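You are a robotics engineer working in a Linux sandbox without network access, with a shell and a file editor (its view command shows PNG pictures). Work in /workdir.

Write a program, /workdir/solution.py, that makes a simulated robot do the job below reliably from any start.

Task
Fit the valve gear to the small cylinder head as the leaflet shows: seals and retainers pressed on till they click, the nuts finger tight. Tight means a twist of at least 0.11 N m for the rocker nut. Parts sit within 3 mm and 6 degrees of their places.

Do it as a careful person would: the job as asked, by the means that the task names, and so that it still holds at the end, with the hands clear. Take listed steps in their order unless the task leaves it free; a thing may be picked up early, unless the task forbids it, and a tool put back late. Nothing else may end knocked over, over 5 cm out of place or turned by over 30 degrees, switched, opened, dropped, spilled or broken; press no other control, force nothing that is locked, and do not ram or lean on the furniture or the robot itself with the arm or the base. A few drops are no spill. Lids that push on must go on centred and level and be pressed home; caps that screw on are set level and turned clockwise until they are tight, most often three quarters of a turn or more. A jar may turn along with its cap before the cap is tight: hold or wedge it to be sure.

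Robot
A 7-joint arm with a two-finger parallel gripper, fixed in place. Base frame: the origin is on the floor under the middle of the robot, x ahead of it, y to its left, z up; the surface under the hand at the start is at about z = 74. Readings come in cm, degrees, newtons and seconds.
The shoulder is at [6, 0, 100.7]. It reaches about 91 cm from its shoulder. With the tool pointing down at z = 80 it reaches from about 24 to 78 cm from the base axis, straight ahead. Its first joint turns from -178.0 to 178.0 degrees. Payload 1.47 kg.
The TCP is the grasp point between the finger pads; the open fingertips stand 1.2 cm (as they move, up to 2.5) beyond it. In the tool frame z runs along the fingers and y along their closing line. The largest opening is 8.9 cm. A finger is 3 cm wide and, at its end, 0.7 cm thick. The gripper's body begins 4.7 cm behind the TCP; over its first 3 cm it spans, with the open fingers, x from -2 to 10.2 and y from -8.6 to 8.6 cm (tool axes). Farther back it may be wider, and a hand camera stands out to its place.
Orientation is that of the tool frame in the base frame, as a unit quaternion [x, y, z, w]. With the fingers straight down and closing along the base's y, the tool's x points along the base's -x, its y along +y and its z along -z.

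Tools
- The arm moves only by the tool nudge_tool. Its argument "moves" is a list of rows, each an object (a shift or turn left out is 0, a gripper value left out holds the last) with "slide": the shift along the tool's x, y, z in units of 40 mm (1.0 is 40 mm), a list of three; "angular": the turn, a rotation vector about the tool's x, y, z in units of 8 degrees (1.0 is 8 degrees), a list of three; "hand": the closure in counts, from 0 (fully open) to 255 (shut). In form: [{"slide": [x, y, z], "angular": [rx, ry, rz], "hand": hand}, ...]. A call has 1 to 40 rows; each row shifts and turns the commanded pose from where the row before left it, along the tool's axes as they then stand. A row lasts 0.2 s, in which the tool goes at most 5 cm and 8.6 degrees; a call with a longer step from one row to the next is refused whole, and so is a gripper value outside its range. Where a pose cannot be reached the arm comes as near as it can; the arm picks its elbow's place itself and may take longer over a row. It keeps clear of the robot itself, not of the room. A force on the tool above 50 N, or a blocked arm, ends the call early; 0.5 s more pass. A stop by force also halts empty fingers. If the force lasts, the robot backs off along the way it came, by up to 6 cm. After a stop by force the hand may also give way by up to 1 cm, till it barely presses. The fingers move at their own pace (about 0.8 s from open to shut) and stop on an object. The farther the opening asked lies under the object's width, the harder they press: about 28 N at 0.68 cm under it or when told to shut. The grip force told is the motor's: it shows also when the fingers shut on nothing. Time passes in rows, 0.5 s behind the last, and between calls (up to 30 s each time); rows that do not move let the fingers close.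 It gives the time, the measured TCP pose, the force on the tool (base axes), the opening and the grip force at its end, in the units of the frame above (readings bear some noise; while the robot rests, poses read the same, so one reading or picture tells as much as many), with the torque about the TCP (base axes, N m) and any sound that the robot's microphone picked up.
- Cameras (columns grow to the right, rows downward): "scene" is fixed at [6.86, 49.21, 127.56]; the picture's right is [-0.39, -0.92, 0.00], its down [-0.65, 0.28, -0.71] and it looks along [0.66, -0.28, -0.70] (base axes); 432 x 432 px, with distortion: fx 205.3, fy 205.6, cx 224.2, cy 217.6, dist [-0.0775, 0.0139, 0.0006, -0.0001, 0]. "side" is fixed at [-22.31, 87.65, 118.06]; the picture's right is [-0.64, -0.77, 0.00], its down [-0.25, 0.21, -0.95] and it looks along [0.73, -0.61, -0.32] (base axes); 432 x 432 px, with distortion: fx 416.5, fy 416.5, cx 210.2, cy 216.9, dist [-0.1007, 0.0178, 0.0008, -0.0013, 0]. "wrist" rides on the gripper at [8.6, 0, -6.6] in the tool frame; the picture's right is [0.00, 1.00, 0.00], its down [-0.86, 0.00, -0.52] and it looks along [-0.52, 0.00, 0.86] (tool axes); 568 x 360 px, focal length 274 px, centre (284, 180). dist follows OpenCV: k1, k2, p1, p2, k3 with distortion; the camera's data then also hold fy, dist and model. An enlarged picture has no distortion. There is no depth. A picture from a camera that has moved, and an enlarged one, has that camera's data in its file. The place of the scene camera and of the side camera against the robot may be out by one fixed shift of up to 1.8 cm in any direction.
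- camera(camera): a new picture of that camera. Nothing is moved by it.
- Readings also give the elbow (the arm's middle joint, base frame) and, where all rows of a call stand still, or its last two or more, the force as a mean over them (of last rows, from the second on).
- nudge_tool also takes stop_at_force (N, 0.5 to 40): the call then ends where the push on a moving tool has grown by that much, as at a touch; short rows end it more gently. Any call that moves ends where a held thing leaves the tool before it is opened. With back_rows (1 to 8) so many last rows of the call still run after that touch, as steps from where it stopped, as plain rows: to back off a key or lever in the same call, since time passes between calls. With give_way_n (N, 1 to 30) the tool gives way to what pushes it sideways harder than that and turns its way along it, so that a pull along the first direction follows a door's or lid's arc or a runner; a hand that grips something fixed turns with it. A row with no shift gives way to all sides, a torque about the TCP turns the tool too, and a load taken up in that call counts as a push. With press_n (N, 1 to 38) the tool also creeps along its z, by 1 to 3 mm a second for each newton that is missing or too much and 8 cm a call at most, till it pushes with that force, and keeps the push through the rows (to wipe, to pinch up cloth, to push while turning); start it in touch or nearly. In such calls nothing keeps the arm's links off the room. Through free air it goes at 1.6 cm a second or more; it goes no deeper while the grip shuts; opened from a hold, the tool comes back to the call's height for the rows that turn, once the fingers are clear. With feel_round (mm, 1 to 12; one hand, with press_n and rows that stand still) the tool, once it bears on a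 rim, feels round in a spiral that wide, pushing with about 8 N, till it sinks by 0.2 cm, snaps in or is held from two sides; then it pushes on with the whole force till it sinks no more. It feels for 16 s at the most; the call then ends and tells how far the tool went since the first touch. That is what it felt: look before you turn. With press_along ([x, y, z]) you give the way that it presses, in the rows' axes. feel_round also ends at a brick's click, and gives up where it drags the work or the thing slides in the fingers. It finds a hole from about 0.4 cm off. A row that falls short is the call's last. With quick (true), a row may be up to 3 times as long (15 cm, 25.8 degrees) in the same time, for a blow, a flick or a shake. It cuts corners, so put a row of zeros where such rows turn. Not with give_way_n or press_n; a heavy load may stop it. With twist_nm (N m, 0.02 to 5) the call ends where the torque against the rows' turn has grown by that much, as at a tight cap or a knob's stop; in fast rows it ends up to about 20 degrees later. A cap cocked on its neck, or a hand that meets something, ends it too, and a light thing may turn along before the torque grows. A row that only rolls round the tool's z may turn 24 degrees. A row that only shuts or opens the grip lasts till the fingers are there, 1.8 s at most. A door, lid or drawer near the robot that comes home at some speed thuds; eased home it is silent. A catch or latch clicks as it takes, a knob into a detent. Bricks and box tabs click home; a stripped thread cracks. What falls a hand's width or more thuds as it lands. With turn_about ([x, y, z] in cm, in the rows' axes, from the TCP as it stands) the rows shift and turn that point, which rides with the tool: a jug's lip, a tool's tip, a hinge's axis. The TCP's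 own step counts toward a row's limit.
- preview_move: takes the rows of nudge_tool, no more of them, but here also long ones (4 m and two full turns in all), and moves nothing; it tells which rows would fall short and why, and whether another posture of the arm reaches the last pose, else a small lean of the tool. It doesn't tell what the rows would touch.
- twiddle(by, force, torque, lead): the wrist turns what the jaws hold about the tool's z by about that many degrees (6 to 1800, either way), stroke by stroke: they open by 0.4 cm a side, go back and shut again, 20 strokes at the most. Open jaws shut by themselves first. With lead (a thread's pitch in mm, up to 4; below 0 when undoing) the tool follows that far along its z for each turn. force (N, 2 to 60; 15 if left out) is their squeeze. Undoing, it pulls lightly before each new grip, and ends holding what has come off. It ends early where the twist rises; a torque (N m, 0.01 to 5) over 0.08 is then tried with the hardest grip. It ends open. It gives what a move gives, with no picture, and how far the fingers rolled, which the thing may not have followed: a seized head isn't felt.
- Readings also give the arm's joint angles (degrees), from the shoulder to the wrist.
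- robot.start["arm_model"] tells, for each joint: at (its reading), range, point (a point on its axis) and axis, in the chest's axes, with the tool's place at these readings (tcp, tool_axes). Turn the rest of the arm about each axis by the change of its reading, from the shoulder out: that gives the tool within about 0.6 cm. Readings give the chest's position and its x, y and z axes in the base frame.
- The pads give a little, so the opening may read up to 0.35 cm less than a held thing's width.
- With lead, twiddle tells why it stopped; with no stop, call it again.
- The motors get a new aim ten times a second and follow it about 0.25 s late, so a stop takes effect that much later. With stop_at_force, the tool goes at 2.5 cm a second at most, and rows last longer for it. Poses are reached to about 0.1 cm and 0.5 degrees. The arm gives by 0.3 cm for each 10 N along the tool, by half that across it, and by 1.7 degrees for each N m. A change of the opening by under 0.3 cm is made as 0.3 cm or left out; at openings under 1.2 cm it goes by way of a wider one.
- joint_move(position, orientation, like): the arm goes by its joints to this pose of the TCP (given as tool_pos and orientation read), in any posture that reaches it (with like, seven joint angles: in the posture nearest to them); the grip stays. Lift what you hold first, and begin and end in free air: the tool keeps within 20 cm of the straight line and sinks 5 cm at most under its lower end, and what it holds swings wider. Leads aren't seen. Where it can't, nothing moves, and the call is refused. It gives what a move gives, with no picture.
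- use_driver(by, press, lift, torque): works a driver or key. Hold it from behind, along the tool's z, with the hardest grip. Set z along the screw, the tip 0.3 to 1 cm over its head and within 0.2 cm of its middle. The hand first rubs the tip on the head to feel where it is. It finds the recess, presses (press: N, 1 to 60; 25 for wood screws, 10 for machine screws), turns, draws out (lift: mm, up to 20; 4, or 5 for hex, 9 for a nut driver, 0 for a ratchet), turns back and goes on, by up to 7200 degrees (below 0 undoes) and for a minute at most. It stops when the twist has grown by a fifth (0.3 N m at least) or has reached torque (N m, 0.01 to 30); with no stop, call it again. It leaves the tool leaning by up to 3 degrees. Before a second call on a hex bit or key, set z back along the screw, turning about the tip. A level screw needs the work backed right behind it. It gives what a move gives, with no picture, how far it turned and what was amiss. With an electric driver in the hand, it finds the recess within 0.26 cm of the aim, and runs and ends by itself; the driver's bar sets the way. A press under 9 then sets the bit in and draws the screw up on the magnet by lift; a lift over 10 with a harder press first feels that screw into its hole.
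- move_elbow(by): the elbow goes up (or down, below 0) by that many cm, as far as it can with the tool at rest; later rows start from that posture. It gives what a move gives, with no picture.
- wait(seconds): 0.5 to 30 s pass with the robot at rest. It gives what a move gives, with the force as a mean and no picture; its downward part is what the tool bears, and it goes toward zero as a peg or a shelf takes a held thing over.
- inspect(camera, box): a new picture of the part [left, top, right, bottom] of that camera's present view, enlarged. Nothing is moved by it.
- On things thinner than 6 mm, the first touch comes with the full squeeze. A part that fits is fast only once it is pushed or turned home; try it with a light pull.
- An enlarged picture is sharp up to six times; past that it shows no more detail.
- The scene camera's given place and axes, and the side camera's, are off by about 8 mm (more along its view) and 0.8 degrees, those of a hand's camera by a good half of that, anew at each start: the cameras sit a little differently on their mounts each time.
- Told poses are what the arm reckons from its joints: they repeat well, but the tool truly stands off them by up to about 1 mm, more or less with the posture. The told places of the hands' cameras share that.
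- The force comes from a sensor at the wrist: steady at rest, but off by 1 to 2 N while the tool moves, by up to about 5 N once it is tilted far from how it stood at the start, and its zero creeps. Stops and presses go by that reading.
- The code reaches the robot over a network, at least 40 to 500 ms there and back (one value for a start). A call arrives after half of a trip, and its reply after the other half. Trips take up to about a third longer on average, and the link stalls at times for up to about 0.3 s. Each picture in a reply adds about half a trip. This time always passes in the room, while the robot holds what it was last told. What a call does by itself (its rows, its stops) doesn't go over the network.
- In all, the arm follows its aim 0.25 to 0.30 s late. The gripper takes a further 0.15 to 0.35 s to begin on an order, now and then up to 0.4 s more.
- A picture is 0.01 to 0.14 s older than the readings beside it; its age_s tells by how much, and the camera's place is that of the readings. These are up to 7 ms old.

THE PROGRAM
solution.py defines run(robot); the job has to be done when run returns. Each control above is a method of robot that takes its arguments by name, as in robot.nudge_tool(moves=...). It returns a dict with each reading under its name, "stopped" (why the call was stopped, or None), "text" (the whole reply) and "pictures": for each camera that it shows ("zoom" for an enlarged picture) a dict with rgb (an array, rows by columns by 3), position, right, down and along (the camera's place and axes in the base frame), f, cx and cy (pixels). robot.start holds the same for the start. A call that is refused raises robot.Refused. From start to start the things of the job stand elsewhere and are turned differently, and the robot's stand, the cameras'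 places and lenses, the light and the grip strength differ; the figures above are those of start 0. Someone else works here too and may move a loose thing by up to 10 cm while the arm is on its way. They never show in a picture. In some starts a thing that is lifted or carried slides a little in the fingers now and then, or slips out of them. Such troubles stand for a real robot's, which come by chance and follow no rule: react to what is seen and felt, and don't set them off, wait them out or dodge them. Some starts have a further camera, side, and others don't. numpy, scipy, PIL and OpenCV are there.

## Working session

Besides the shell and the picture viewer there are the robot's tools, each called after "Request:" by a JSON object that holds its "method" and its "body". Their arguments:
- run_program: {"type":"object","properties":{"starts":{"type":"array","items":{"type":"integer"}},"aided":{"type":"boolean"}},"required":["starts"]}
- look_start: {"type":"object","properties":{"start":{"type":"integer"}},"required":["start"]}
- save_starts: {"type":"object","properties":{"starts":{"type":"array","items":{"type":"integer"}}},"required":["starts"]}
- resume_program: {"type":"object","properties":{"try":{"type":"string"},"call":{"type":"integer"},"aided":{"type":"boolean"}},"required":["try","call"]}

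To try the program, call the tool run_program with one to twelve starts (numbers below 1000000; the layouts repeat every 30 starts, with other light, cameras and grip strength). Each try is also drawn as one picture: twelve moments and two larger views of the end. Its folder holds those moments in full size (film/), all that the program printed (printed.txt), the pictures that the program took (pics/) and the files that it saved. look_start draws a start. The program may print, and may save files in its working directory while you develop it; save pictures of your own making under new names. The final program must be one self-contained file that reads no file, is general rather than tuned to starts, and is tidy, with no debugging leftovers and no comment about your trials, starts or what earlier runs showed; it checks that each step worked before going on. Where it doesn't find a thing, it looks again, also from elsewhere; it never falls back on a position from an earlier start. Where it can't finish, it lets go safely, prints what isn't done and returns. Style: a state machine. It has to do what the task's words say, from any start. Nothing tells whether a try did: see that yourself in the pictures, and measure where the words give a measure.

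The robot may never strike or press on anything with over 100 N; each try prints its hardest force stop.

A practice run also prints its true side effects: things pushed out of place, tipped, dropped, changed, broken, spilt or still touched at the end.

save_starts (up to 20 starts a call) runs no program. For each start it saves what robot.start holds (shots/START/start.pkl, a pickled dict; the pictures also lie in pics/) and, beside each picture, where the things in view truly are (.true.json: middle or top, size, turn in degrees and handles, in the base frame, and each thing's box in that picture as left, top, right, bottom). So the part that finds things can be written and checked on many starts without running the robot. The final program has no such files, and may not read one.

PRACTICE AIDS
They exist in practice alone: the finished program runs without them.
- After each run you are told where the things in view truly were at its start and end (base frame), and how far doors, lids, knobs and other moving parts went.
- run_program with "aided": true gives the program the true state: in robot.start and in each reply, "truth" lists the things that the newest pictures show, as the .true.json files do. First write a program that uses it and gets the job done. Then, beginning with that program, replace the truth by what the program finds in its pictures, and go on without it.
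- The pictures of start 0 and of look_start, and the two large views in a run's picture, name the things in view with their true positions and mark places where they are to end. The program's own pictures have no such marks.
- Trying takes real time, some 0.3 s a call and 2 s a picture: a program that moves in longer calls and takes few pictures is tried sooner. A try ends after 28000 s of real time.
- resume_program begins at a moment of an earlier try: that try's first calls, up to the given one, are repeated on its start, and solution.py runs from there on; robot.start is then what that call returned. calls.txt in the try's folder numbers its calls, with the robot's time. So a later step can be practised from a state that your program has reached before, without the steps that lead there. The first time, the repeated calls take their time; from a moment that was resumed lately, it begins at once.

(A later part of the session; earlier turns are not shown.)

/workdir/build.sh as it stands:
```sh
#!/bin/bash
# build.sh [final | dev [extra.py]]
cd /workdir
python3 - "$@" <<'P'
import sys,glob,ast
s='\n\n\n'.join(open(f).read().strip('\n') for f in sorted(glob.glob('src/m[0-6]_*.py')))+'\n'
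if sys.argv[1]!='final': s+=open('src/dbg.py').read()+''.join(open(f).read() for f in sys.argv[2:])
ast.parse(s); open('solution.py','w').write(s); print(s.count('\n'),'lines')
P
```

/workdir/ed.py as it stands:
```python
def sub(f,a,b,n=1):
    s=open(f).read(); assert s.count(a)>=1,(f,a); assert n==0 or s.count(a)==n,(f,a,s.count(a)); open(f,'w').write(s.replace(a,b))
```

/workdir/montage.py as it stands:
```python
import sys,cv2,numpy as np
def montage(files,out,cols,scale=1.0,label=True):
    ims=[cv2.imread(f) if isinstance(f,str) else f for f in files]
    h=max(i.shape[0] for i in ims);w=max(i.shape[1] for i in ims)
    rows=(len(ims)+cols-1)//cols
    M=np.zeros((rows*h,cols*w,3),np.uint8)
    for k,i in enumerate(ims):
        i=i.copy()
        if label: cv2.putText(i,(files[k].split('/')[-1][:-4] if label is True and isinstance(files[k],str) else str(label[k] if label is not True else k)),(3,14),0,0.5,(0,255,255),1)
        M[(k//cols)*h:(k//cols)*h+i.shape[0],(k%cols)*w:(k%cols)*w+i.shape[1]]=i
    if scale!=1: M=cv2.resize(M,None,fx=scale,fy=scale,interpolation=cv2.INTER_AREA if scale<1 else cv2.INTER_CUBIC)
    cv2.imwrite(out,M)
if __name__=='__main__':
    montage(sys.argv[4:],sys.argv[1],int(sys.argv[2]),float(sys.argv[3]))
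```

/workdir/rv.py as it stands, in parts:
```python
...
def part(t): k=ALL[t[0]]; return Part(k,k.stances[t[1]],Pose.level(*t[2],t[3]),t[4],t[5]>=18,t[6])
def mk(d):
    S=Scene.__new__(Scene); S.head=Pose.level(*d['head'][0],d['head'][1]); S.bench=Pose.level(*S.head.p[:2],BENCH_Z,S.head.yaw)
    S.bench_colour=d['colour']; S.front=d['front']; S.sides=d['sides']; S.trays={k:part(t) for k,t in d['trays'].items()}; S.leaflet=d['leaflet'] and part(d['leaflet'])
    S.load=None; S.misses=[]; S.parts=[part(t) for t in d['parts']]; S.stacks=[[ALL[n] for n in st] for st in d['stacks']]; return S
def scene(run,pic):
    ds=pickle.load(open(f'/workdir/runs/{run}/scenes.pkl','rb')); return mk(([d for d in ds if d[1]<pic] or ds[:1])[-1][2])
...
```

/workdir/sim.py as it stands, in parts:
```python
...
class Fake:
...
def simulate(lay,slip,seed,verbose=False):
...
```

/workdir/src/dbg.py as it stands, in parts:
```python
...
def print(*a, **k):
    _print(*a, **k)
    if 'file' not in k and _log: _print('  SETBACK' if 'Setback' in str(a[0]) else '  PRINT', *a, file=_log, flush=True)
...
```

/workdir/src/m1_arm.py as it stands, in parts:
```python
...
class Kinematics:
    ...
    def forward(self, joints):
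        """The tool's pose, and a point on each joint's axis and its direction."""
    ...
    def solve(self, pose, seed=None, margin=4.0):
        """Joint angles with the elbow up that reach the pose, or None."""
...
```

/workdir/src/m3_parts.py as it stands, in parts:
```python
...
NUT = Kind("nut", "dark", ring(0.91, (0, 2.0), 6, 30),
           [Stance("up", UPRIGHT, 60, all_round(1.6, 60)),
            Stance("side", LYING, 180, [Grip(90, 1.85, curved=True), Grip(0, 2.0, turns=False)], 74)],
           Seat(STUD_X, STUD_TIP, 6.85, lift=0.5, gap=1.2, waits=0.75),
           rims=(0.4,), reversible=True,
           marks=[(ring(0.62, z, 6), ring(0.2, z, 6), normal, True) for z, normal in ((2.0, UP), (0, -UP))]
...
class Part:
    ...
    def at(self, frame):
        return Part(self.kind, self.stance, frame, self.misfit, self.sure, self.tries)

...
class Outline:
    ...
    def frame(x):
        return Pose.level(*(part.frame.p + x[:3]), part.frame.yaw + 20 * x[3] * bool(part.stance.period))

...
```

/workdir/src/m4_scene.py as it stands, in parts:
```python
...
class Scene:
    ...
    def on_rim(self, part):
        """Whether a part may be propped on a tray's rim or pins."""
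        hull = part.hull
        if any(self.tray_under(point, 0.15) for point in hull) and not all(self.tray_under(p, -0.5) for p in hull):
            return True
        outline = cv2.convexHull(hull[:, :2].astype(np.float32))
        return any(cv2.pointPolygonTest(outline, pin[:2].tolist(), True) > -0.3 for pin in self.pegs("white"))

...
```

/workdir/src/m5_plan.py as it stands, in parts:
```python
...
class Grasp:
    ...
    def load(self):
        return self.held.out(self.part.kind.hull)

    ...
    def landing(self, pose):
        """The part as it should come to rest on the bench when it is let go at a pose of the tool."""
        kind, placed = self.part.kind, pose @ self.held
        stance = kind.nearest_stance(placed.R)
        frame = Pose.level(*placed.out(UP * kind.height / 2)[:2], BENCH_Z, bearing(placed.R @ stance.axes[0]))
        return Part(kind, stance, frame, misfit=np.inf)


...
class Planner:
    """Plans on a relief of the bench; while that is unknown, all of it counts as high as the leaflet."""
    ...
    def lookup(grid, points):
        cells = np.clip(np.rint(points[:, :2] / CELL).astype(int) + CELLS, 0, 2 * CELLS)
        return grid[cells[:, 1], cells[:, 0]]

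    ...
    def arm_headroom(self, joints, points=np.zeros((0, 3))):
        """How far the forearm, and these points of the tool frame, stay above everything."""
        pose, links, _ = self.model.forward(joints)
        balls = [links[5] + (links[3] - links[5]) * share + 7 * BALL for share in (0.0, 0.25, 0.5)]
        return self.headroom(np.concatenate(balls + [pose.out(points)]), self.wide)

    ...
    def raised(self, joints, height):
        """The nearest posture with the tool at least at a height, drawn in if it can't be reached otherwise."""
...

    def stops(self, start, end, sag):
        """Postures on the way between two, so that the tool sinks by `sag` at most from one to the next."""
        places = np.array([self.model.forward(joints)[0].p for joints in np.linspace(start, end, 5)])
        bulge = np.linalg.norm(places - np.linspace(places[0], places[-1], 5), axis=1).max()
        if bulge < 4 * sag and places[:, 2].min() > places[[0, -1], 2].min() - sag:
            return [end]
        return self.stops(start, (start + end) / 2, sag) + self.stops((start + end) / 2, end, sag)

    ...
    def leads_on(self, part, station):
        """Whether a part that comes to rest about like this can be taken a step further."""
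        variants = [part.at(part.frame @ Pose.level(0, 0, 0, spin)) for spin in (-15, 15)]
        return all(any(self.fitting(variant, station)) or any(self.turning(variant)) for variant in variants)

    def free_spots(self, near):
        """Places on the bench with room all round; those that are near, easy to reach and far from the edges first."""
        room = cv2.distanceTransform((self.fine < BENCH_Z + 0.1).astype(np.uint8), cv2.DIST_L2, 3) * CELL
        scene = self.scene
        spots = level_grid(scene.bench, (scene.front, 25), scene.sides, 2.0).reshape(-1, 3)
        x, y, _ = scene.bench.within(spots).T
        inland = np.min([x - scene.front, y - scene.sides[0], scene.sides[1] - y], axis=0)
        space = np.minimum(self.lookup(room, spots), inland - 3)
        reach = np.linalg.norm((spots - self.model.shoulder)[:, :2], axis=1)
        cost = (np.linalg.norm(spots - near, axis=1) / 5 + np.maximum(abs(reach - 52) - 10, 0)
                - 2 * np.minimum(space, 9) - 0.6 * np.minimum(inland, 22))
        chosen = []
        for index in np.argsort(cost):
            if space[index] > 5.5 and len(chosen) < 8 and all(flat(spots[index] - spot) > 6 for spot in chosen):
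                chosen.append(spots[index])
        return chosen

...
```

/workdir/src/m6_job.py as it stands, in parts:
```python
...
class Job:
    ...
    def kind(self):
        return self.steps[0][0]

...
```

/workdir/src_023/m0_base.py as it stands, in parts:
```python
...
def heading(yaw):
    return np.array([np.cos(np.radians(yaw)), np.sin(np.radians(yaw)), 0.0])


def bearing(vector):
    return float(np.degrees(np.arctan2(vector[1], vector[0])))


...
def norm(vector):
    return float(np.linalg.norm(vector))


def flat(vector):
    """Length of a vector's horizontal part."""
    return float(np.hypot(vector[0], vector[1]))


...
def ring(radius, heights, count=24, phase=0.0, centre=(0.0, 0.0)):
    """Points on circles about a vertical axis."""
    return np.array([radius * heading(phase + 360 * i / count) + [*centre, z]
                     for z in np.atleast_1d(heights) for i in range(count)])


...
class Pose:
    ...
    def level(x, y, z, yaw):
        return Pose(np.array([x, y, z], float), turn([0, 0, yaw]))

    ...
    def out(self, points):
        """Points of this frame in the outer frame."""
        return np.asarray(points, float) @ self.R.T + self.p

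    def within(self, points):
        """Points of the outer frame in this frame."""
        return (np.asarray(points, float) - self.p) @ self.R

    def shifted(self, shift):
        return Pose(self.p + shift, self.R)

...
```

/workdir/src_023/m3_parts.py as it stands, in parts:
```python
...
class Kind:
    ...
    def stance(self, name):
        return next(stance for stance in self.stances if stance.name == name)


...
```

```bash
cd /workdir && export OMP_NUM_THREADS=1 OPENBLAS_NUM_THREADS=1; cat > t_noway.py <<'E'
import sim,rv,sys
from rv import *
r0=rv.Planner.route
def route(self,start,end,points,sag):
    r=r0(self,start,end,points,sag)
    if r is None and sag>1:
        S=self.scene
        print('from',S.bench.within(self.model.forward(start)[0].p),start.round(0),'to',S.bench.within(self.model.forward(end)[0].p),end.round(0),'room',self.arm_headroom(start,points),self.arm_headroom(end,points),'leaf',S.bench.within(S.leaflet.frame.p),S.leaflet.frame.yaw-S.head.yaw)
        for height in (0, 95, 100, 107, 114, 121):
            chain = (start, self.raised(start, height), self.raised(end, height), end)
            print(' ',height,[round(self.model.forward(j)[0].p[2]) for j in chain],[round(min(self.arm_headroom(j,points) for j in np.linspace(a,b,int(np.abs(b-a).max()/2.5)+2)),1) for a,b in zip(chain,chain[1:])])
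    return r
rv.Planner.route=route
for l in sys.argv[1:]: sim.simulate(int(l),0,1)
E
python3 t_noway.py 27 29 | cut -c1-260
```

```text
from [ 2.65 27.65 14.27] [58. 49. -0. 58. -0. 73. -2.] to [ 24.9  -24.8   13.48] [ 5. 28. -0. 94. -0. 57.  0.] room 8.738447569729587 8.999999232948056 leaf [15.67 11.85  0.16] -8.19902692136158
  0 [88, 88, 87, 87] [8.7, -17.8, 9.0]
  95 [88, 95, 95, 87] [8.7, -10.3, 9.0]
  100 [88, 100, 100, 87] [8.7, -5.6, 9.0]
  107 [88, 107, 107, 87] [8.7, 1.4, 9.0]
  114 [88, 114, 114, 87] [8.7, 10.0, -45.8]
  121 [88, 88, 121, 87] [8.7, 5.9, -42.1]
from [ 2.65 27.65 22.35] [58. 51. -0. 42. -0. 87. -2.] to [ 24.9  -24.8   13.48] [ 5. 28. -0. 94. -0. 57.  0.] room 16.818920397113544 8.999999232948056 leaf [15.67 11.85  0.16] -8.19902692136158
  0 [96, 96, 87, 87] [16.8, -16.0, 9.0]
  95 [96, 96, 95, 87] [16.8, -10.0, 9.0]
  100 [96, 100, 100, 87] [16.8, -5.6, 9.0]
  107 [96, 107, 107, 87] [16.8, 1.4, 9.0]
  114 [96, 114, 114, 87] [16.8, 10.0, -45.8]
  121 [96, 96, 121, 87] [16.8, 11.0, -42.1]
from [ 25.14 -25.16  11.68] [ 5. 30. -0. 95. -0. 55. -4.] to [-2.6   8.7  20.08] [ 51.   7.  -0. 113.  -0.  60.  51.] room 8.99999322460998 4.999995744476223 leaf [15.67 11.85  0.16] -8.19902692136158
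  0 [86, 86, 94, 94] [9.0, -10.8, 5.0]
  95 [86, 95, 95, 94] [9.0, -3.9, 5.0]
  100 [86, 100, 100, 94] [9.0, 1.1, 5.0]
  107 [86, 107, 107, 94] [-45.4, 8.2, 5.0]
  114 [86, 114, 114, 94] [-47.5, 15.5, 5.0]
  121 [86, 121, 121, 94] [-46.9, 27.0, 5.0]
27 OK  picks32 t1600 cpu8 NOWAY(set_down q[58, 49, 0, 58, 0, 73, -2] to r59 z87 y0 ikTrue) <Setback: there is no way to the next place.> NOWAY(set_down q[58, 51, 0, 42, 0, 87, -2] to r59 z87 y0 ikTrue) <Setback: there is no way to the next place.> NOWAY(bring 
from [-12.03 -45.3   11.46] [-19.  57.   4.  55.  10.  52. -39.] to [13.01 23.31 11.45] [ 55.  31.  -5.  99. -20.  39.  63.] room 9.010389255583021 9.000051474605968 leaf [15.99 -7.43  0.03] 20.02674304875932
  0 [85, 85, 85, 85] [9.0, -16.4, 9.0]
  95 [85, 95, 95, 85] [9.0, -6.7, 9.0]
  100 [85, 100, 100, 85] [9.0, 1.9, 9.0]
  107 [85, 107, 107, 85] [9.0, 7.8, 0.8]
  114 [85, 114, 114, 85] [9.0, 17.3, -1.0]
  121 [85, 85, 121, 85] [9.0, 9.0, 1.1]
from [-12.03 -45.3   22.35] [-19.  57.   3.  38.   9.  69. -36.] to [13.01 23.31 11.45] [ 55.  31.  -5.  99. -20.  39.  63.] room 19.89705537062791 9.000051474605968 leaf [15.99 -7.43  0.03] 20.02674304875932
  0 [96, 96, 85, 85] [19.9, -15.2, 9.0]
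  95 [96, 96, 95, 85] [19.9, -6.5, 9.0]
  100 [96, 100, 100, 85] [19.9, 1.9, 9.0]
  107 [96, 107, 107, 85] [19.9, 7.8, 0.8]
  114 [96, 114, 114, 85] [19.9, 17.3, -1.0]
  121 [96, 96, 121, 85] [19.9, 19.9, 1.1]
29 OK  picks28 t1436 cpu5 NOWAY(set_down q[-19, 57, 4, 55, 10, 52, -39] to r64 z85 y-45 ikTrue) <Setback: there is no way to the next place.> NOWAY(set_down q[-19, 57, 3, 38, 9, 69, -36] to r64 z85 y-45 ikTrue) <Setback: there is no way to the next place.>
```

```bash
cd /workdir && export OMP_NUM_THREADS=1 OPENBLAS_NUM_THREADS=1; cat > t_carry.py <<'E'
import sim,rv,sys
from rv import *
j0=sim.Fake.joint_move
REC=[]
def jm(s,position,orientation,like):
    if s.held is not None:
        S=s.job.scene
        P=np.array([S.bench.within(s.K.forward(q)[0].p) for q in np.linspace(s.q,like,12)])
        d=np.linalg.norm(np.diff(P,axis=0),axis=1)
        REC.append((s.state,P[1:],d,S.front))
    return j0(s,position,orientation,like)
sim.Fake.joint_move=jm
for l in sys.argv[1:]:
    REC.clear(); sim.simulate(int(l),0,1)
    P=np.concatenate([r[1] for r in REC]); d=np.concatenate([r[2] for r in REC]); f=REC[0][3]
    print('   carry total %.0f; z>24: %.0f; z>30: %.0f; within 6 of edge %.0f; off bench %.0f; over head %.0f'%(d.sum(),d[P[:,2]>24].sum(),d[P[:,2]>30].sum(),d[P[:,0]<f+6].sum(),d[P[:,0]<f].sum(),d[(abs(P[:,0])<6)&(abs(P[:,1])<13)].sum()))
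E
python3 - <<'E'
from ed import sub
sub('src/m5_plan.py','''(scene.front, 25), scene.sides''','''(scene.front, 19), scene.sides''')
sub('src/m5_plan.py','''np.linalg.norm(spots - near, axis=1) / 5 + np.maximum(abs(reach - 52) - 10, 0)''','''np.linalg.norm(spots - near, axis=1) / 5 + 3 * np.maximum(abs(reach - 52) - 11, 0)''')
sub('src/m5_plan.py','''len(chosen) < 8 and''','''len(chosen) < 10 and''')
E
python3 t_carry.py $(seq 0 14) > /tmp/a.txt 2>&1 & python3 t_carry.py $(seq 15 29) > /tmp/b.txt 2>&1; wait; cut -c1-160 /tmp/a.txt /tmp/b.txt
```

```text
0 OK  picks29 t1441 cpu5 
   carry total 1139; z>24: 65; z>30: 0; within 6 of edge 6; off bench 0; over head 265
1 OK  picks31 t1547 cpu6 
   carry total 1370; z>24: 53; z>30: 0; within 6 of edge 43; off bench 0; over head 274
2 OK  picks30 t1474 cpu5 
   carry total 1187; z>24: 70; z>30: 0; within 6 of edge 13; off bench 0; over head 239
3 OK  picks29 t1443 cpu5 
   carry total 1133; z>24: 72; z>30: 0; within 6 of edge 35; off bench 0; over head 249
4 FAIL picks41 t1536 cpu30 rocker/down:t50y36>-35 rocker/side:t20y-35>20 rocker/side:t20y-13>20 rocker/side:t20y-49>20 rocker/side:t45y-44>-30 rocker/up:t35y-42
   carry total 1335; z>24: 0; z>30: 0; within 6 of edge 9; off bench 0; over head 183
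5 OK  picks30 t1481 cpu5 
   carry total 1070; z>24: 0; z>30: 0; within 6 of edge 12; off bench 0; over head 292
6 OK  picks29 t1455 cpu7 yellow/up:t0y14
   carry total 1213; z>24: 265; z>30: 129; within 6 of edge 16; off bench 0; over head 321
7 OK  picks30 t1453 cpu5 
   carry total 953; z>24: 0; z>30: 0; within 6 of edge 30; off bench 0; over head 273
8 OK  picks32 t1549 cpu7 NOPLAN(yellow/side[16. 34.] y-136 r74) NOPLAN(spring/up[15. 36.] y0 r74)
   carry total 1203; z>24: 87; z>30: 56; within 6 of edge 2; off bench 0; over head 303
9 OK  picks29 t1447 cpu4 
   carry total 1077; z>24: 105; z>30: 0; within 6 of edge 45; off bench 0; over head 306
10 OK  picks31 t1528 cpu5 
   carry total 1108; z>24: 71; z>30: 0; within 6 of edge 30; off bench 0; over head 265
11 OK  picks27 t1368 cpu5 
   carry total 1413; z>24: 75; z>30: 0; within 6 of edge 68; off bench 0; over head 325
12 OK  picks29 t1461 cpu5 
   carry total 1554; z>24: 44; z>30: 0; within 6 of edge 38; off bench 0; over head 345
13 OK  picks31 t1488 cpu6 
   carry total 1114; z>24: 25; z>30: 0; within 6 of edge 21; off bench 0; over head 306
14 OK  picks30 t1473 cpu5 green /up:t0y31
   carry total 961; z>24: 39; z>30: 16; within 6 of edge 17; off bench 0; over head 295
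15 OK  picks31 t1510 cpu7 
   carry total 1027; z>24: 0; z>30: 0; within 6 of edge 4; off bench 0; over head 211
16 OK  picks30 t1470 cpu5 
   carry total 1196; z>24: 66; z>30: 0; within 6 of edge 23; off bench 0; over head 297
17 OK  picks31 t1501 cpu5 
   carry total 1264; z>24: 0; z>30: 0; within 6 of edge 13; off bench 0; over head 315
18 OK  picks29 t1449 cpu5 
   carry total 1039; z>24: 0; z>30: 0; within 6 of edge 11; off bench 0; over head 269
19 OK  picks29 t1431 cpu5 
   carry total 952; z>24: 20; z>30: 0; within 6 of edge 26; off bench 0; over head 278
20 OK  picks33 t1588 cpu7 
   carry total 1773; z>24: 188; z>30: 125; within 6 of edge 37; off bench 0; over head 360
21 OK  picks28 t1423 cpu4 
   carry total 1289; z>24: 212; z>30: 102; within 6 of edge 31; off bench 0; over head 296
22 OK  picks33 t1571 cpu12 yellow/up:t0y1
   carry total 1237; z>24: 0; z>30: 0; within 6 of edge 10; off bench 0; over head 306
23 OK  picks27 t1367 cpu4 
   carry total 895; z>24: 36; z>30: 0; within 6 of edge 20; off bench 0; over head 255
24 OK  picks33 t1600 cpu5 
   carry total 1328; z>24: 90; z>30: 0; within 6 of edge 39; off bench 0; over head 327
25 OK  picks32 t1528 cpu6 
   carry total 1339; z>24: 185; z>30: 106; within 6 of edge 41; off bench 0; over head 329
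26 OK  picks32 t1528 cpu5 nut/up:t0y4
   carry total 898; z>24: 0; z>30: 0; within 6 of edge 25; off bench 0; over head 232
27 OK  picks31 t1558 cpu7 
   carry total 1624; z>24: 703; z>30: 338; within 6 of edge 15; off bench 0; over head 282
28 OK  picks29 t1443 cpu4 
   carry total 1159; z>24: 40; z>30: 0; within 6 of edge 42; off bench 0; over head 295
29 OK  picks28 t1436 cpu5 NOWAY(set_down q[-19, 57, 4, 55, 10, 52, -39] to r64 z85 y-45 ikTrue) <Setback: there is no way to the next place.> NOWAY(set_down q[-
   carry total 1378; z>24: 615; z>30: 208; within 6 of edge 56; off bench 0; over head 288
```

```bash
cd /workdir && export OMP_NUM_THREADS=1 OPENBLAS_NUM_THREADS=1; python3 - <<'E'
from ed import sub
sub('src/m5_plan.py','''        for height in (0, 95, 100, 107, 114, 121):
            chain = (start, self.raised(start, height), self.raised(end, height), end)
            legs = [(a, b) for a, b in zip(chain, chain[1:]) if a is not b]
''','''        for height, inward in itertools.product((0, 95, 100, 107, 114, 121), (0, 8, 16)):
            first, last = self.raised(start, height), self.raised(end, height)
            chain = (start, first, *self.short_cut(first, last, inward), last, end)
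            legs = [(a, b) for a, b in zip(chain, chain[1:]) if a is not b]
''')
sub('src/m5_plan.py','''    def stops(self''','''    def short_cut(self, start, end, inward):
        """Postures between two that keep the tool nearer to the robot than a plain swing, but over the bench."""
        for joints in np.linspace(start, end, 4)[1:3] if inward and self.scene else ():
            pose = self.model.forward(joints)[0]
            pose = pose.shifted(-inward * heading(bearing(pose.p - self.model.shoulder)))
            joints = self.model.solve(pose, joints)
            if joints is not None and self.scene.bench.within(pose.p)[0] > self.scene.front + 8:
                yield joints

    def stops(self''')
E
python3 t_carry.py 27 29 20 | cut -c1-200 & python3 sim.py 0 1 4 | cut -c1-1500; wait; python3 - <<'E'
from rv import *
d=pickle.load(open('layouts.pkl','rb'))[4]; S=mk(d); K=Kinematics(pickle.load(open('shots/4/start.pkl','rb')))
print(S.bench.within(K.shoulder),S.bench.within(S.leaflet.frame.p),S.leaflet.frame.yaw-S.head.yaw)
for p in S.parts: print(p.kind.name,p.stance.name,S.bench.within(p.frame.p),round(flat(p.frame.p-K.shoulder)))
P=Planner(K,S)
for near in ([0,-30,0],[0,30,0]): print([(S.bench.within(s)[:2].round(0).tolist(),round(flat(s-K.shoulder))) for s in P.free_spots(S.bench.out(near))])
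E
```

```text
27 OK  picks31 t1571 cpu8 
   carry total 1417; z>24: 16; z>30: 0; within 6 of edge 15; off bench 0; over head 276
29 OK  picks28 t1453 cpu5 
   carry total 1237; z>24: 0; z>30: 0; within 6 of edge 37; off bench 0; over head 291
20 OK  picks33 t1587 cpu7 
   carry total 1637; z>24: 60; z>30: 51; within 6 of edge 23; off bench 0; over head 278
4 FAIL picks41 t1537 cpu31 green /up:t0y3 yellow/up:t0y6 yellow/up:t0y-32 green /up:t0y-19>0 green /up:t0y-2 spring/up:t0y-5 spring/up:t0y30 spring/up:t0y2 spring/up:t20y-5>20 spring/up:t0y-5 retain/up:t0y-27 retain/up:t0y28 retain/up:t0y24 retain/up:t0y6 rocker/down:t0y17>0 rocker/down:t0y-36>0 rocker/down:t10y-1>10 rocker/down:t50y36>-35 rocker/side:t20y-35>20 rocker/side:t20y-13>20 rocker/side:t20y-49>20 rocker/side:t45y-44>-30 rocker/up:t35y-42>35 rocker/up:t20y50>20 rocker/up:t20y-36>20 rocker/up:t20y10>20 rocker/up:t20y-51>20 rocker/up:t20y-40>20 rocker/up:t20y-6>20 rocker/up:t20y-41>20 rocker/up:t20y32>20 rocker/up:t20y1>20 rocker/up:t20y-50>20 rocker/up:t20y-48>20 rocker/up:t20y-5>20 rocker/up:t20y-51>20 rocker/up:t20y-52>20 rocker/up:t20y4>20 rocker/up:t20y-40>20 rocker/up:t20y-34>20 rocker/up:t20y-8>20 <Stopped, as it got no further after many attempts. Not done: rocker ar>
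[-58.93  -4.94  26.7 ] [21.32  5.47  0.21] 5.477706315127197
nut side [ -4.72 -24.97   0.8 ] 58
retainer up [-3.69 29.21  1.27] 65
retainer up [-3.61 23.81  1.27] 62
rocker arm up [ -9.09 -50.94  -0.01] 68
rocker arm up [ -1.01 -48.51   0.01] 72
nut side [ 15.83 -37.8   -0.  ] 82
rocker arm up [  5.99 -29.09   0.01] 69
nut side [  8.73 -36.12  -0.  ] 75
rocker arm down [-16.   -19.98  -0.02] 45
spring up [-12.67  -4.97   0.01] 46
nut side [-16.24  -0.62  -0.  ] 43
spring up [-11.37  12.15   0.  ] 51
green seal up [-15.55  17.48  -0.  ] 49
spring up [13.57 21.83  0.  ] 77
spring up [-8.4  22.48  0.79] 57
yellow seal up [-17.01  29.4   -0.  ] 54
yellow seal up [-16.81  39.7   -0.  ] 61
retainer up [-3.79 39.93  1.27] 71
retainer up [-3.74 34.61  1.27] 68
green seal up [-1.31 34.85  0.8 ] 70
[([11.0, -19.0], 71), ([13.0, -9.0], 72), ([13.0, -1.0], 72), ([13.0, 7.0], 73), ([13.0, 13.0], 74), ([17.0, -21.0], 77), ([7.0, -45.0], 77), ([17.0, -27.0], 79), ([-11.0, 49.0], 72), ([13.0, 29.0], 80)]
[([13.0, -1.0], 72), ([11.0, -17.0], 71), ([13.0, 7.0], 73), ([13.0, -9.0], 72), ([13.0, 13.0], 74), ([-11.0, 49.0], 72), ([13.0, -23.0], 74), ([17.0, -15.0], 76), ([-5.0, 49.0], 76), ([13.0, 29.0], 80)]
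```

```bash
cd /workdir && export OMP_NUM_THREADS=1 OPENBLAS_NUM_THREADS=1; python3 - <<'E'
from ed import sub
sub('src/m5_plan.py','''space[index] > 5.5 and''','''space[index] > 4.0 and''')
sub('src/m5_plan.py','''scene.sides, 2.0).reshape''','''scene.sides, 1.5).reshape''')
sub('src/m5_plan.py','''np.minimum(self.lookup(room, spots), inland - 3)''','''np.minimum(self.lookup(room, spots), inland - 2)''')
E
python3 t_carry.py $(seq 0 14) > /tmp/a.txt 2>&1 & python3 t_carry.py $(seq 15 29) > /tmp/b.txt 2>&1; wait; cat /tmp/a.txt /tmp/b.txt | paste - - | cut -c1-260 | sed 's/   carry total//; s/within 6 of //'
```

```text
0 OK  picks29 t1440 cpu6 	 1069; z>24: 0; z>30: 0; edge 6; off bench 0; over head 196
1 OK  picks31 t1551 cpu6 	 1384; z>24: 36; z>30: 0; edge 36; off bench 0; over head 212
2 OK  picks30 t1479 cpu6 	 1123; z>24: 0; z>30: 0; edge 13; off bench 0; over head 203
3 OK  picks29 t1450 cpu6 	 1137; z>24: 0; z>30: 0; edge 18; off bench 0; over head 208
4 OK  picks36 t1651 cpu9 rocker/side:t45y-9>-30 rocker/up:t0y47 nut/up:t0y50>0 nut/up:t0y39	 1159; z>24: 21; z>30: 0; edge 8; off bench 0; over head 245
5 OK  picks30 t1481 cpu6 	 1029; z>24: 0; z>30: 0; edge 6; off bench 0; over head 224
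6 OK  picks28 t1410 cpu5 	 945; z>24: 0; z>30: 0; edge 5; off bench 0; over head 249
7 OK  picks30 t1454 cpu5 	 940; z>24: 0; z>30: 0; edge 30; off bench 0; over head 244
8 OK  picks32 t1552 cpu8 NOPLAN(yellow/side[16. 34.] y-136 r74) NOPLAN(spring/up[15. 36.] y0 r74)	 969; z>24: 57; z>30: 46; edge 2; off bench 0; over head 187
9 OK  picks29 t1462 cpu5 	 1066; z>24: 0; z>30: 0; edge 19; off bench 0; over head 231
10 OK  picks31 t1522 cpu6 	 1198; z>24: 85; z>30: 0; edge 30; off bench 0; over head 260
11 OK  picks31 t1471 cpu6 nut/up:t0y10 nut/up:t0y-2	 1166; z>24: 0; z>30: 0; edge 43; off bench 0; over head 227
12 OK  picks32 t1535 cpu6 nut/up:t0y-42>0 nut/up:t0y5	 1133; z>24: 0; z>30: 0; edge 32; off bench 0; over head 227
13 OK  picks31 t1476 cpu6 	 905; z>24: 0; z>30: 0; edge 4; off bench 0; over head 238
14 OK  picks30 t1469 cpu6 green /up:t0y31	 854; z>24: 32; z>30: 8; edge 8; off bench 0; over head 217
15 OK  picks31 t1515 cpu7 	 1088; z>24: 0; z>30: 0; edge 4; off bench 0; over head 169
16 OK  picks30 t1464 cpu6 	 951; z>24: 0; z>30: 0; edge 20; off bench 0; over head 189
17 OK  picks31 t1503 cpu6 	 1021; z>24: 0; z>30: 0; edge 6; off bench 0; over head 221
18 OK  picks29 t1442 cpu5 	 910; z>24: 0; z>30: 0; edge 11; off bench 0; over head 209
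19 OK  picks31 t1483 cpu6 nut/up:t0y-35	 841; z>24: 0; z>30: 0; edge 13; off bench 0; over head 199
20 OK  picks38 t1721 cpu8 nut/up:t0y13 nut/up:t0y-39>0 nut/up:t0y15	 1231; z>24: 68; z>30: 55; edge 25; off bench 0; over head 209
21 OK  picks32 t1540 cpu5 nut/up:t0y4	 946; z>24: 0; z>30: 0; edge 31; off bench 0; over head 193
22 OK  picks32 t1534 cpu8 	 1115; z>24: 0; z>30: 0; edge 14; off bench 0; over head 214
23 OK  picks27 t1369 cpu5 	 832; z>24: 0; z>30: 0; edge 11; off bench 0; over head 206
24 OK  picks31 t1546 cpu5 	 1355; z>24: 39; z>30: 0; edge 38; off bench 0; over head 242
25 OK  picks32 t1516 cpu7 	 1127; z>24: 0; z>30: 0; edge 44; off bench 0; over head 209
26 OK  picks30 t1472 cpu6 	 856; z>24: 0; z>30: 0; edge 11; off bench 0; over head 186
27 OK  picks31 t1563 cpu8 	 1276; z>24: 43; z>30: 15; edge 15; off bench 0; over head 250
28 OK  picks29 t1445 cpu6 	 1012; z>24: 16; z>30: 0; edge 20; off bench 0; over head 212
29 OK  picks29 t1491 cpu5 	 1245; z>24: 0; z>30: 0; edge 37; off bench 0; over head 273
```

```bash
cd /workdir && export OMP_NUM_THREADS=1 OPENBLAS_NUM_THREADS=1; cat > t_v.py <<'E'
import sim,rv,sys
from rv import *
p0=rv.Planner.plan
def plan(self,part,station):
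    r=p0(self,part,station); S=self.scene
    if r and (part.kind is NUT or len(sys.argv)>2):
        g=r.grasp; l=r.release and g.landing(r.release)
        print(part.kind.name,part.stance.name,S.bench.within(part.frame.p)[:2],'r%.0f'%flat(part.frame.p-self.model.shoulder),'rim',S.on_rim(part),'tilt',g.tilt,l and ('->',l.stance.name,S.bench.within(l.frame.p)[:2],r.tilt,station is not None and self.leads_on(l,station)))
    return r
rv.Planner.plan=plan
sim.simulate(int(sys.argv[1]),0,1)
E
python3 t_v.py 11; python3 t_v.py 20
```

```text
nut side [-13.95  -3.22] r49 rim False tilt 45 ('->', 'up', array([-5.9, 47.3]), np.int64(-29), True)
nut up [-6.16 47.17] r62 rim False tilt 0 None
nut side [-18.08  -0.8 ] r44 rim False tilt 45 ('->', 'up', array([-5.9, 47.3]), np.int64(-29), True)
nut up [-6.   47.38] r62 rim False tilt 0 None
nut side [-17.9  -38.05] r67 rim False tilt 45 ('->', 'up', array([-11.9,  -9.7]), np.int64(-29), True)
nut up [-11.94  -9.49] r53 rim False tilt 0 ('->', 'up', array([-11.9,  -9.7]), 0, True)
nut up [-12.07  -9.75] r53 rim False tilt 0 ('->', 'up', array([-11.9,  -9.7]), 0, True)
nut up [-11.8   -9.74] r53 rim False tilt 0 None
nut side [-16.22 -44.1 ] r73 rim False tilt 45 ('->', 'up', array([-11.9,  -9.7]), np.int64(-29), True)
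nut up [-12.12  -8.95] r53 rim False tilt 0 ('->', 'up', array([-11.9,  -0.7]), 0, True)
nut up [-12.1   -0.89] r49 rim False tilt 0 ('->', 'up', array([-5.9, 47.3]), 0, True)
nut up [-6.33 46.92] r62 rim False tilt 0 None
11 OK  picks31 t1471 cpu6 nut/up:t0y10 nut/up:t0y-2
nut side [-10.45  -9.25] r58 rim False tilt 45 ('->', 'up', array([-11.9,  -9.7]), np.int64(-29), True)
nut up [-11.97  -9.82] r57 rim False tilt 0 ('->', 'up', array([-11.9,  -9.7]), 0, True)
nut up [-11.94  -9.17] r57 rim False tilt 0 None
nut side [ -4.9  -24.85] r72 rim False tilt 20 ('->', 'side', array([-11.9,  -9.7]), 20, True)
nut side [-11.82 -10.11] r58 rim False tilt 45 ('->', 'up', array([-11.9,  -9.7]), np.int64(-29), True)
nut up [-11.83 -10.06] r58 rim False tilt 0 ('->', 'up', array([-11.9,  -9.7]), 0, True)
nut up [-11.54  -9.93] r58 rim False tilt 0 None
nut side [ -9.07 -35.54] r76 rim False tilt 20 ('->', 'side', array([-11.9,  -9.7]), 20, True)
nut side [-12.08  -9.92] r57 rim False tilt 45 ('->', 'up', array([-11.9,  -9.7]), np.int64(-29), True)
nut up [-11.79  -9.41] r57 rim False tilt 0 ('->', 'up', array([-11.9,  -9.7]), 0, True)
nut up [-11.7   -9.18] r57 rim False tilt 0 ('->', 'up', array([-11.9,  -9.7]), 0, True)
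nut up [-11.98  -9.82] r57 rim False tilt 0 None
nut side [-19.45 -37.09] r71 rim False tilt 45 ('->', 'up', array([-11.9,  -9.7]), np.int64(-29), True)
nut up [-11.36  -9.75] r58 rim False tilt 20 ('->', 'up', array([-11.9,  -9.7]), 20, True)
nut up [-12.38  -9.68] r57 rim False tilt 0 None
20 OK  picks38 t1721 cpu8 nut/up:t0y13 nut/up:t0y-39>0 nut/up:t0y15
```

```bash
cd /workdir && export OMP_NUM_THREADS=1 OPENBLAS_NUM_THREADS=1; python3 - <<'E'
from ed import sub
sub('src/m5_plan.py','''[part.at(part.frame @ Pose.level(0, 0, 0, spin)) for spin in (-15, 15)]''','''[part.at(part.frame @ Pose.level(x, y, 0, 15 * np.sign(x * y))) for x, y, _ in ring(1.0, 0, 4, 45)]''')
E
python3 t_carry.py $(seq 0 14) > /tmp/a.txt 2>&1 & python3 t_carry.py $(seq 15 29) > /tmp/b.txt 2>&1; wait; cat /tmp/a.txt /tmp/b.txt | paste - - | cut -c1-260 | sed 's/   carry total//; s/within 6 of //'
```

```text
0 OK  picks29 t1440 cpu6 	 1070; z>24: 0; z>30: 0; edge 6; off bench 0; over head 196
1 OK  picks31 t1551 cpu6 	 1384; z>24: 36; z>30: 0; edge 36; off bench 0; over head 212
2 OK  picks30 t1479 cpu5 	 1123; z>24: 0; z>30: 0; edge 13; off bench 0; over head 203
3 OK  picks29 t1450 cpu6 	 1135; z>24: 0; z>30: 0; edge 18; off bench 0; over head 210
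4 OK  picks33 t1564 cpu8 rocker/side:t45y-9>-30 rocker/up:t0y47	 1193; z>24: 21; z>30: 0; edge 8; off bench 0; over head 246
5 OK  picks30 t1481 cpu5 	 1029; z>24: 0; z>30: 0; edge 6; off bench 0; over head 224
6 OK  picks28 t1410 cpu5 	 945; z>24: 0; z>30: 0; edge 5; off bench 0; over head 249
7 OK  picks30 t1468 cpu6 	 961; z>24: 0; z>30: 0; edge 30; off bench 0; over head 243
8 OK  picks32 t1549 cpu8 NOPLAN(yellow/side[16. 34.] y-136 r74) NOPLAN(spring/up[15. 36.] y0 r74)	 995; z>24: 57; z>30: 46; edge 2; off bench 0; over head 188
9 OK  picks29 t1458 cpu5 	 1044; z>24: 0; z>30: 0; edge 19; off bench 0; over head 224
10 OK  picks31 t1518 cpu5 	 1257; z>24: 87; z>30: 0; edge 30; off bench 0; over head 263
11 OK  picks29 t1422 cpu5 	 1095; z>24: 0; z>30: 0; edge 43; off bench 0; over head 228
12 OK  picks30 t1476 cpu5 nut/up:t0y-7	 1132; z>24: 0; z>30: 0; edge 32; off bench 0; over head 227
13 OK  picks33 t1544 cpu6 rocker/up:t0y2	 961; z>24: 29; z>30: 0; edge 29; off bench 0; over head 247
14 OK  picks29 t1432 cpu6 	 932; z>24: 30; z>30: 10; edge 12; off bench 0; over head 222
15 OK  picks31 t1515 cpu7 	 1088; z>24: 0; z>30: 0; edge 4; off bench 0; over head 169
16 OK  picks29 t1432 cpu5 	 960; z>24: 0; z>30: 0; edge 9; off bench 0; over head 199
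17 OK  picks31 t1491 cpu5 	 1088; z>24: 0; z>30: 0; edge 6; off bench 0; over head 225
18 OK  picks29 t1443 cpu5 	 938; z>24: 0; z>30: 0; edge 11; off bench 0; over head 210
19 OK  picks30 t1435 cpu6 	 954; z>24: 0; z>30: 0; edge 15; off bench 0; over head 204
20 OK  picks38 t1721 cpu8 nut/up:t0y13 nut/up:t0y-39>0 nut/up:t0y15	 1231; z>24: 68; z>30: 55; edge 25; off bench 0; over head 209
21 OK  picks30 t1470 cpu5 	 1035; z>24: 0; z>30: 0; edge 31; off bench 0; over head 217
22 OK  picks32 t1534 cpu8 	 1115; z>24: 0; z>30: 0; edge 14; off bench 0; over head 214
23 OK  picks27 t1369 cpu4 	 832; z>24: 0; z>30: 0; edge 11; off bench 0; over head 206
24 OK  picks31 t1549 cpu5 	 1356; z>24: 39; z>30: 0; edge 38; off bench 0; over head 239
25 OK  picks32 t1516 cpu6 	 1127; z>24: 0; z>30: 0; edge 44; off bench 0; over head 209
26 OK  picks30 t1471 cpu5 	 856; z>24: 0; z>30: 0; edge 11; off bench 0; over head 186
27 OK  picks31 t1563 cpu7 	 1276; z>24: 43; z>30: 15; edge 15; off bench 0; over head 250
28 OK  picks29 t1445 cpu5 	 1012; z>24: 16; z>30: 0; edge 20; off bench 0; over head 212
29 OK  picks28 t1441 cpu5 	 1236; z>24: 0; z>30: 0; edge 29; off bench 0; over head 259
```

```bash
cd /workdir && export OMP_NUM_THREADS=1 OPENBLAS_NUM_THREADS=1; python3 - <<'E'
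from ed import sub
sub('src/m5_plan.py','''        variants = [part.at(part.frame @ Pose.level(x, y, 0, 15 * np.sign(x * y))) for x, y, _ in ring(1.0, 0, 4, 45)]''','''        variants = [part.at(part.frame @ Pose.level(*shift, spin)) for shift, spin in zip(ring(0.8, 0, 4), (-15, -5, 15, 5))]''')
E
python3 t_carry.py $(seq 0 14) > /tmp/a.txt 2>&1 & python3 t_carry.py $(seq 15 29) > /tmp/b.txt 2>&1; wait; cat /tmp/a.txt /tmp/b.txt | grep -v carry | cut -c1-160
```

```text
0 OK  picks29 t1439 cpu5 
1 OK  picks31 t1551 cpu6 
2 OK  picks30 t1479 cpu5 
3 OK  picks29 t1446 cpu5 
4 OK  picks32 t1530 cpu7 rocker/up:t0y80
5 OK  picks30 t1481 cpu5 
6 OK  picks28 t1410 cpu5 
7 OK  picks30 t1462 cpu5 
8 OK  picks32 t1549 cpu7 NOPLAN(yellow/side[16. 34.] y-136 r74) NOPLAN(spring/up[15. 36.] y0 r74)
9 OK  picks29 t1459 cpu4 
10 OK  picks31 t1523 cpu5 
11 OK  picks27 t1349 cpu5 
12 OK  picks29 t1439 cpu5 
13 OK  picks31 t1484 cpu6 
14 OK  picks29 t1432 cpu5 
15 OK  picks31 t1515 cpu6 
16 OK  picks29 t1432 cpu5 
17 OK  picks31 t1499 cpu5 
18 OK  picks29 t1442 cpu5 
19 OK  picks29 t1421 cpu5 
20 OK  picks33 t1563 cpu7 
21 OK  picks28 t1405 cpu4 
22 OK  picks32 t1534 cpu7 
23 OK  picks27 t1369 cpu4 
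24 OK  picks31 t1546 cpu5 
25 OK  picks32 t1516 cpu6 
26 OK  picks31 t1490 cpu6 
27 OK  picks31 t1563 cpu7 
28 OK  picks29 t1445 cpu5 
29 OK  picks28 t1441 cpu4 
```

```bash
cd /workdir && ./build.sh dev && rm -rf src_026 && cp -r src src_026 && export OMP_NUM_THREADS=1 OPENBLAS_NUM_THREADS=1 && (nohup sh -c 'for s in 2 3 4; do python3 sim.py 0.04 $s $(seq 0 29); done' > /tmp/slipsim.txt 2>&1 &) ; echo ok
```

```text
1808 lines
ok
```

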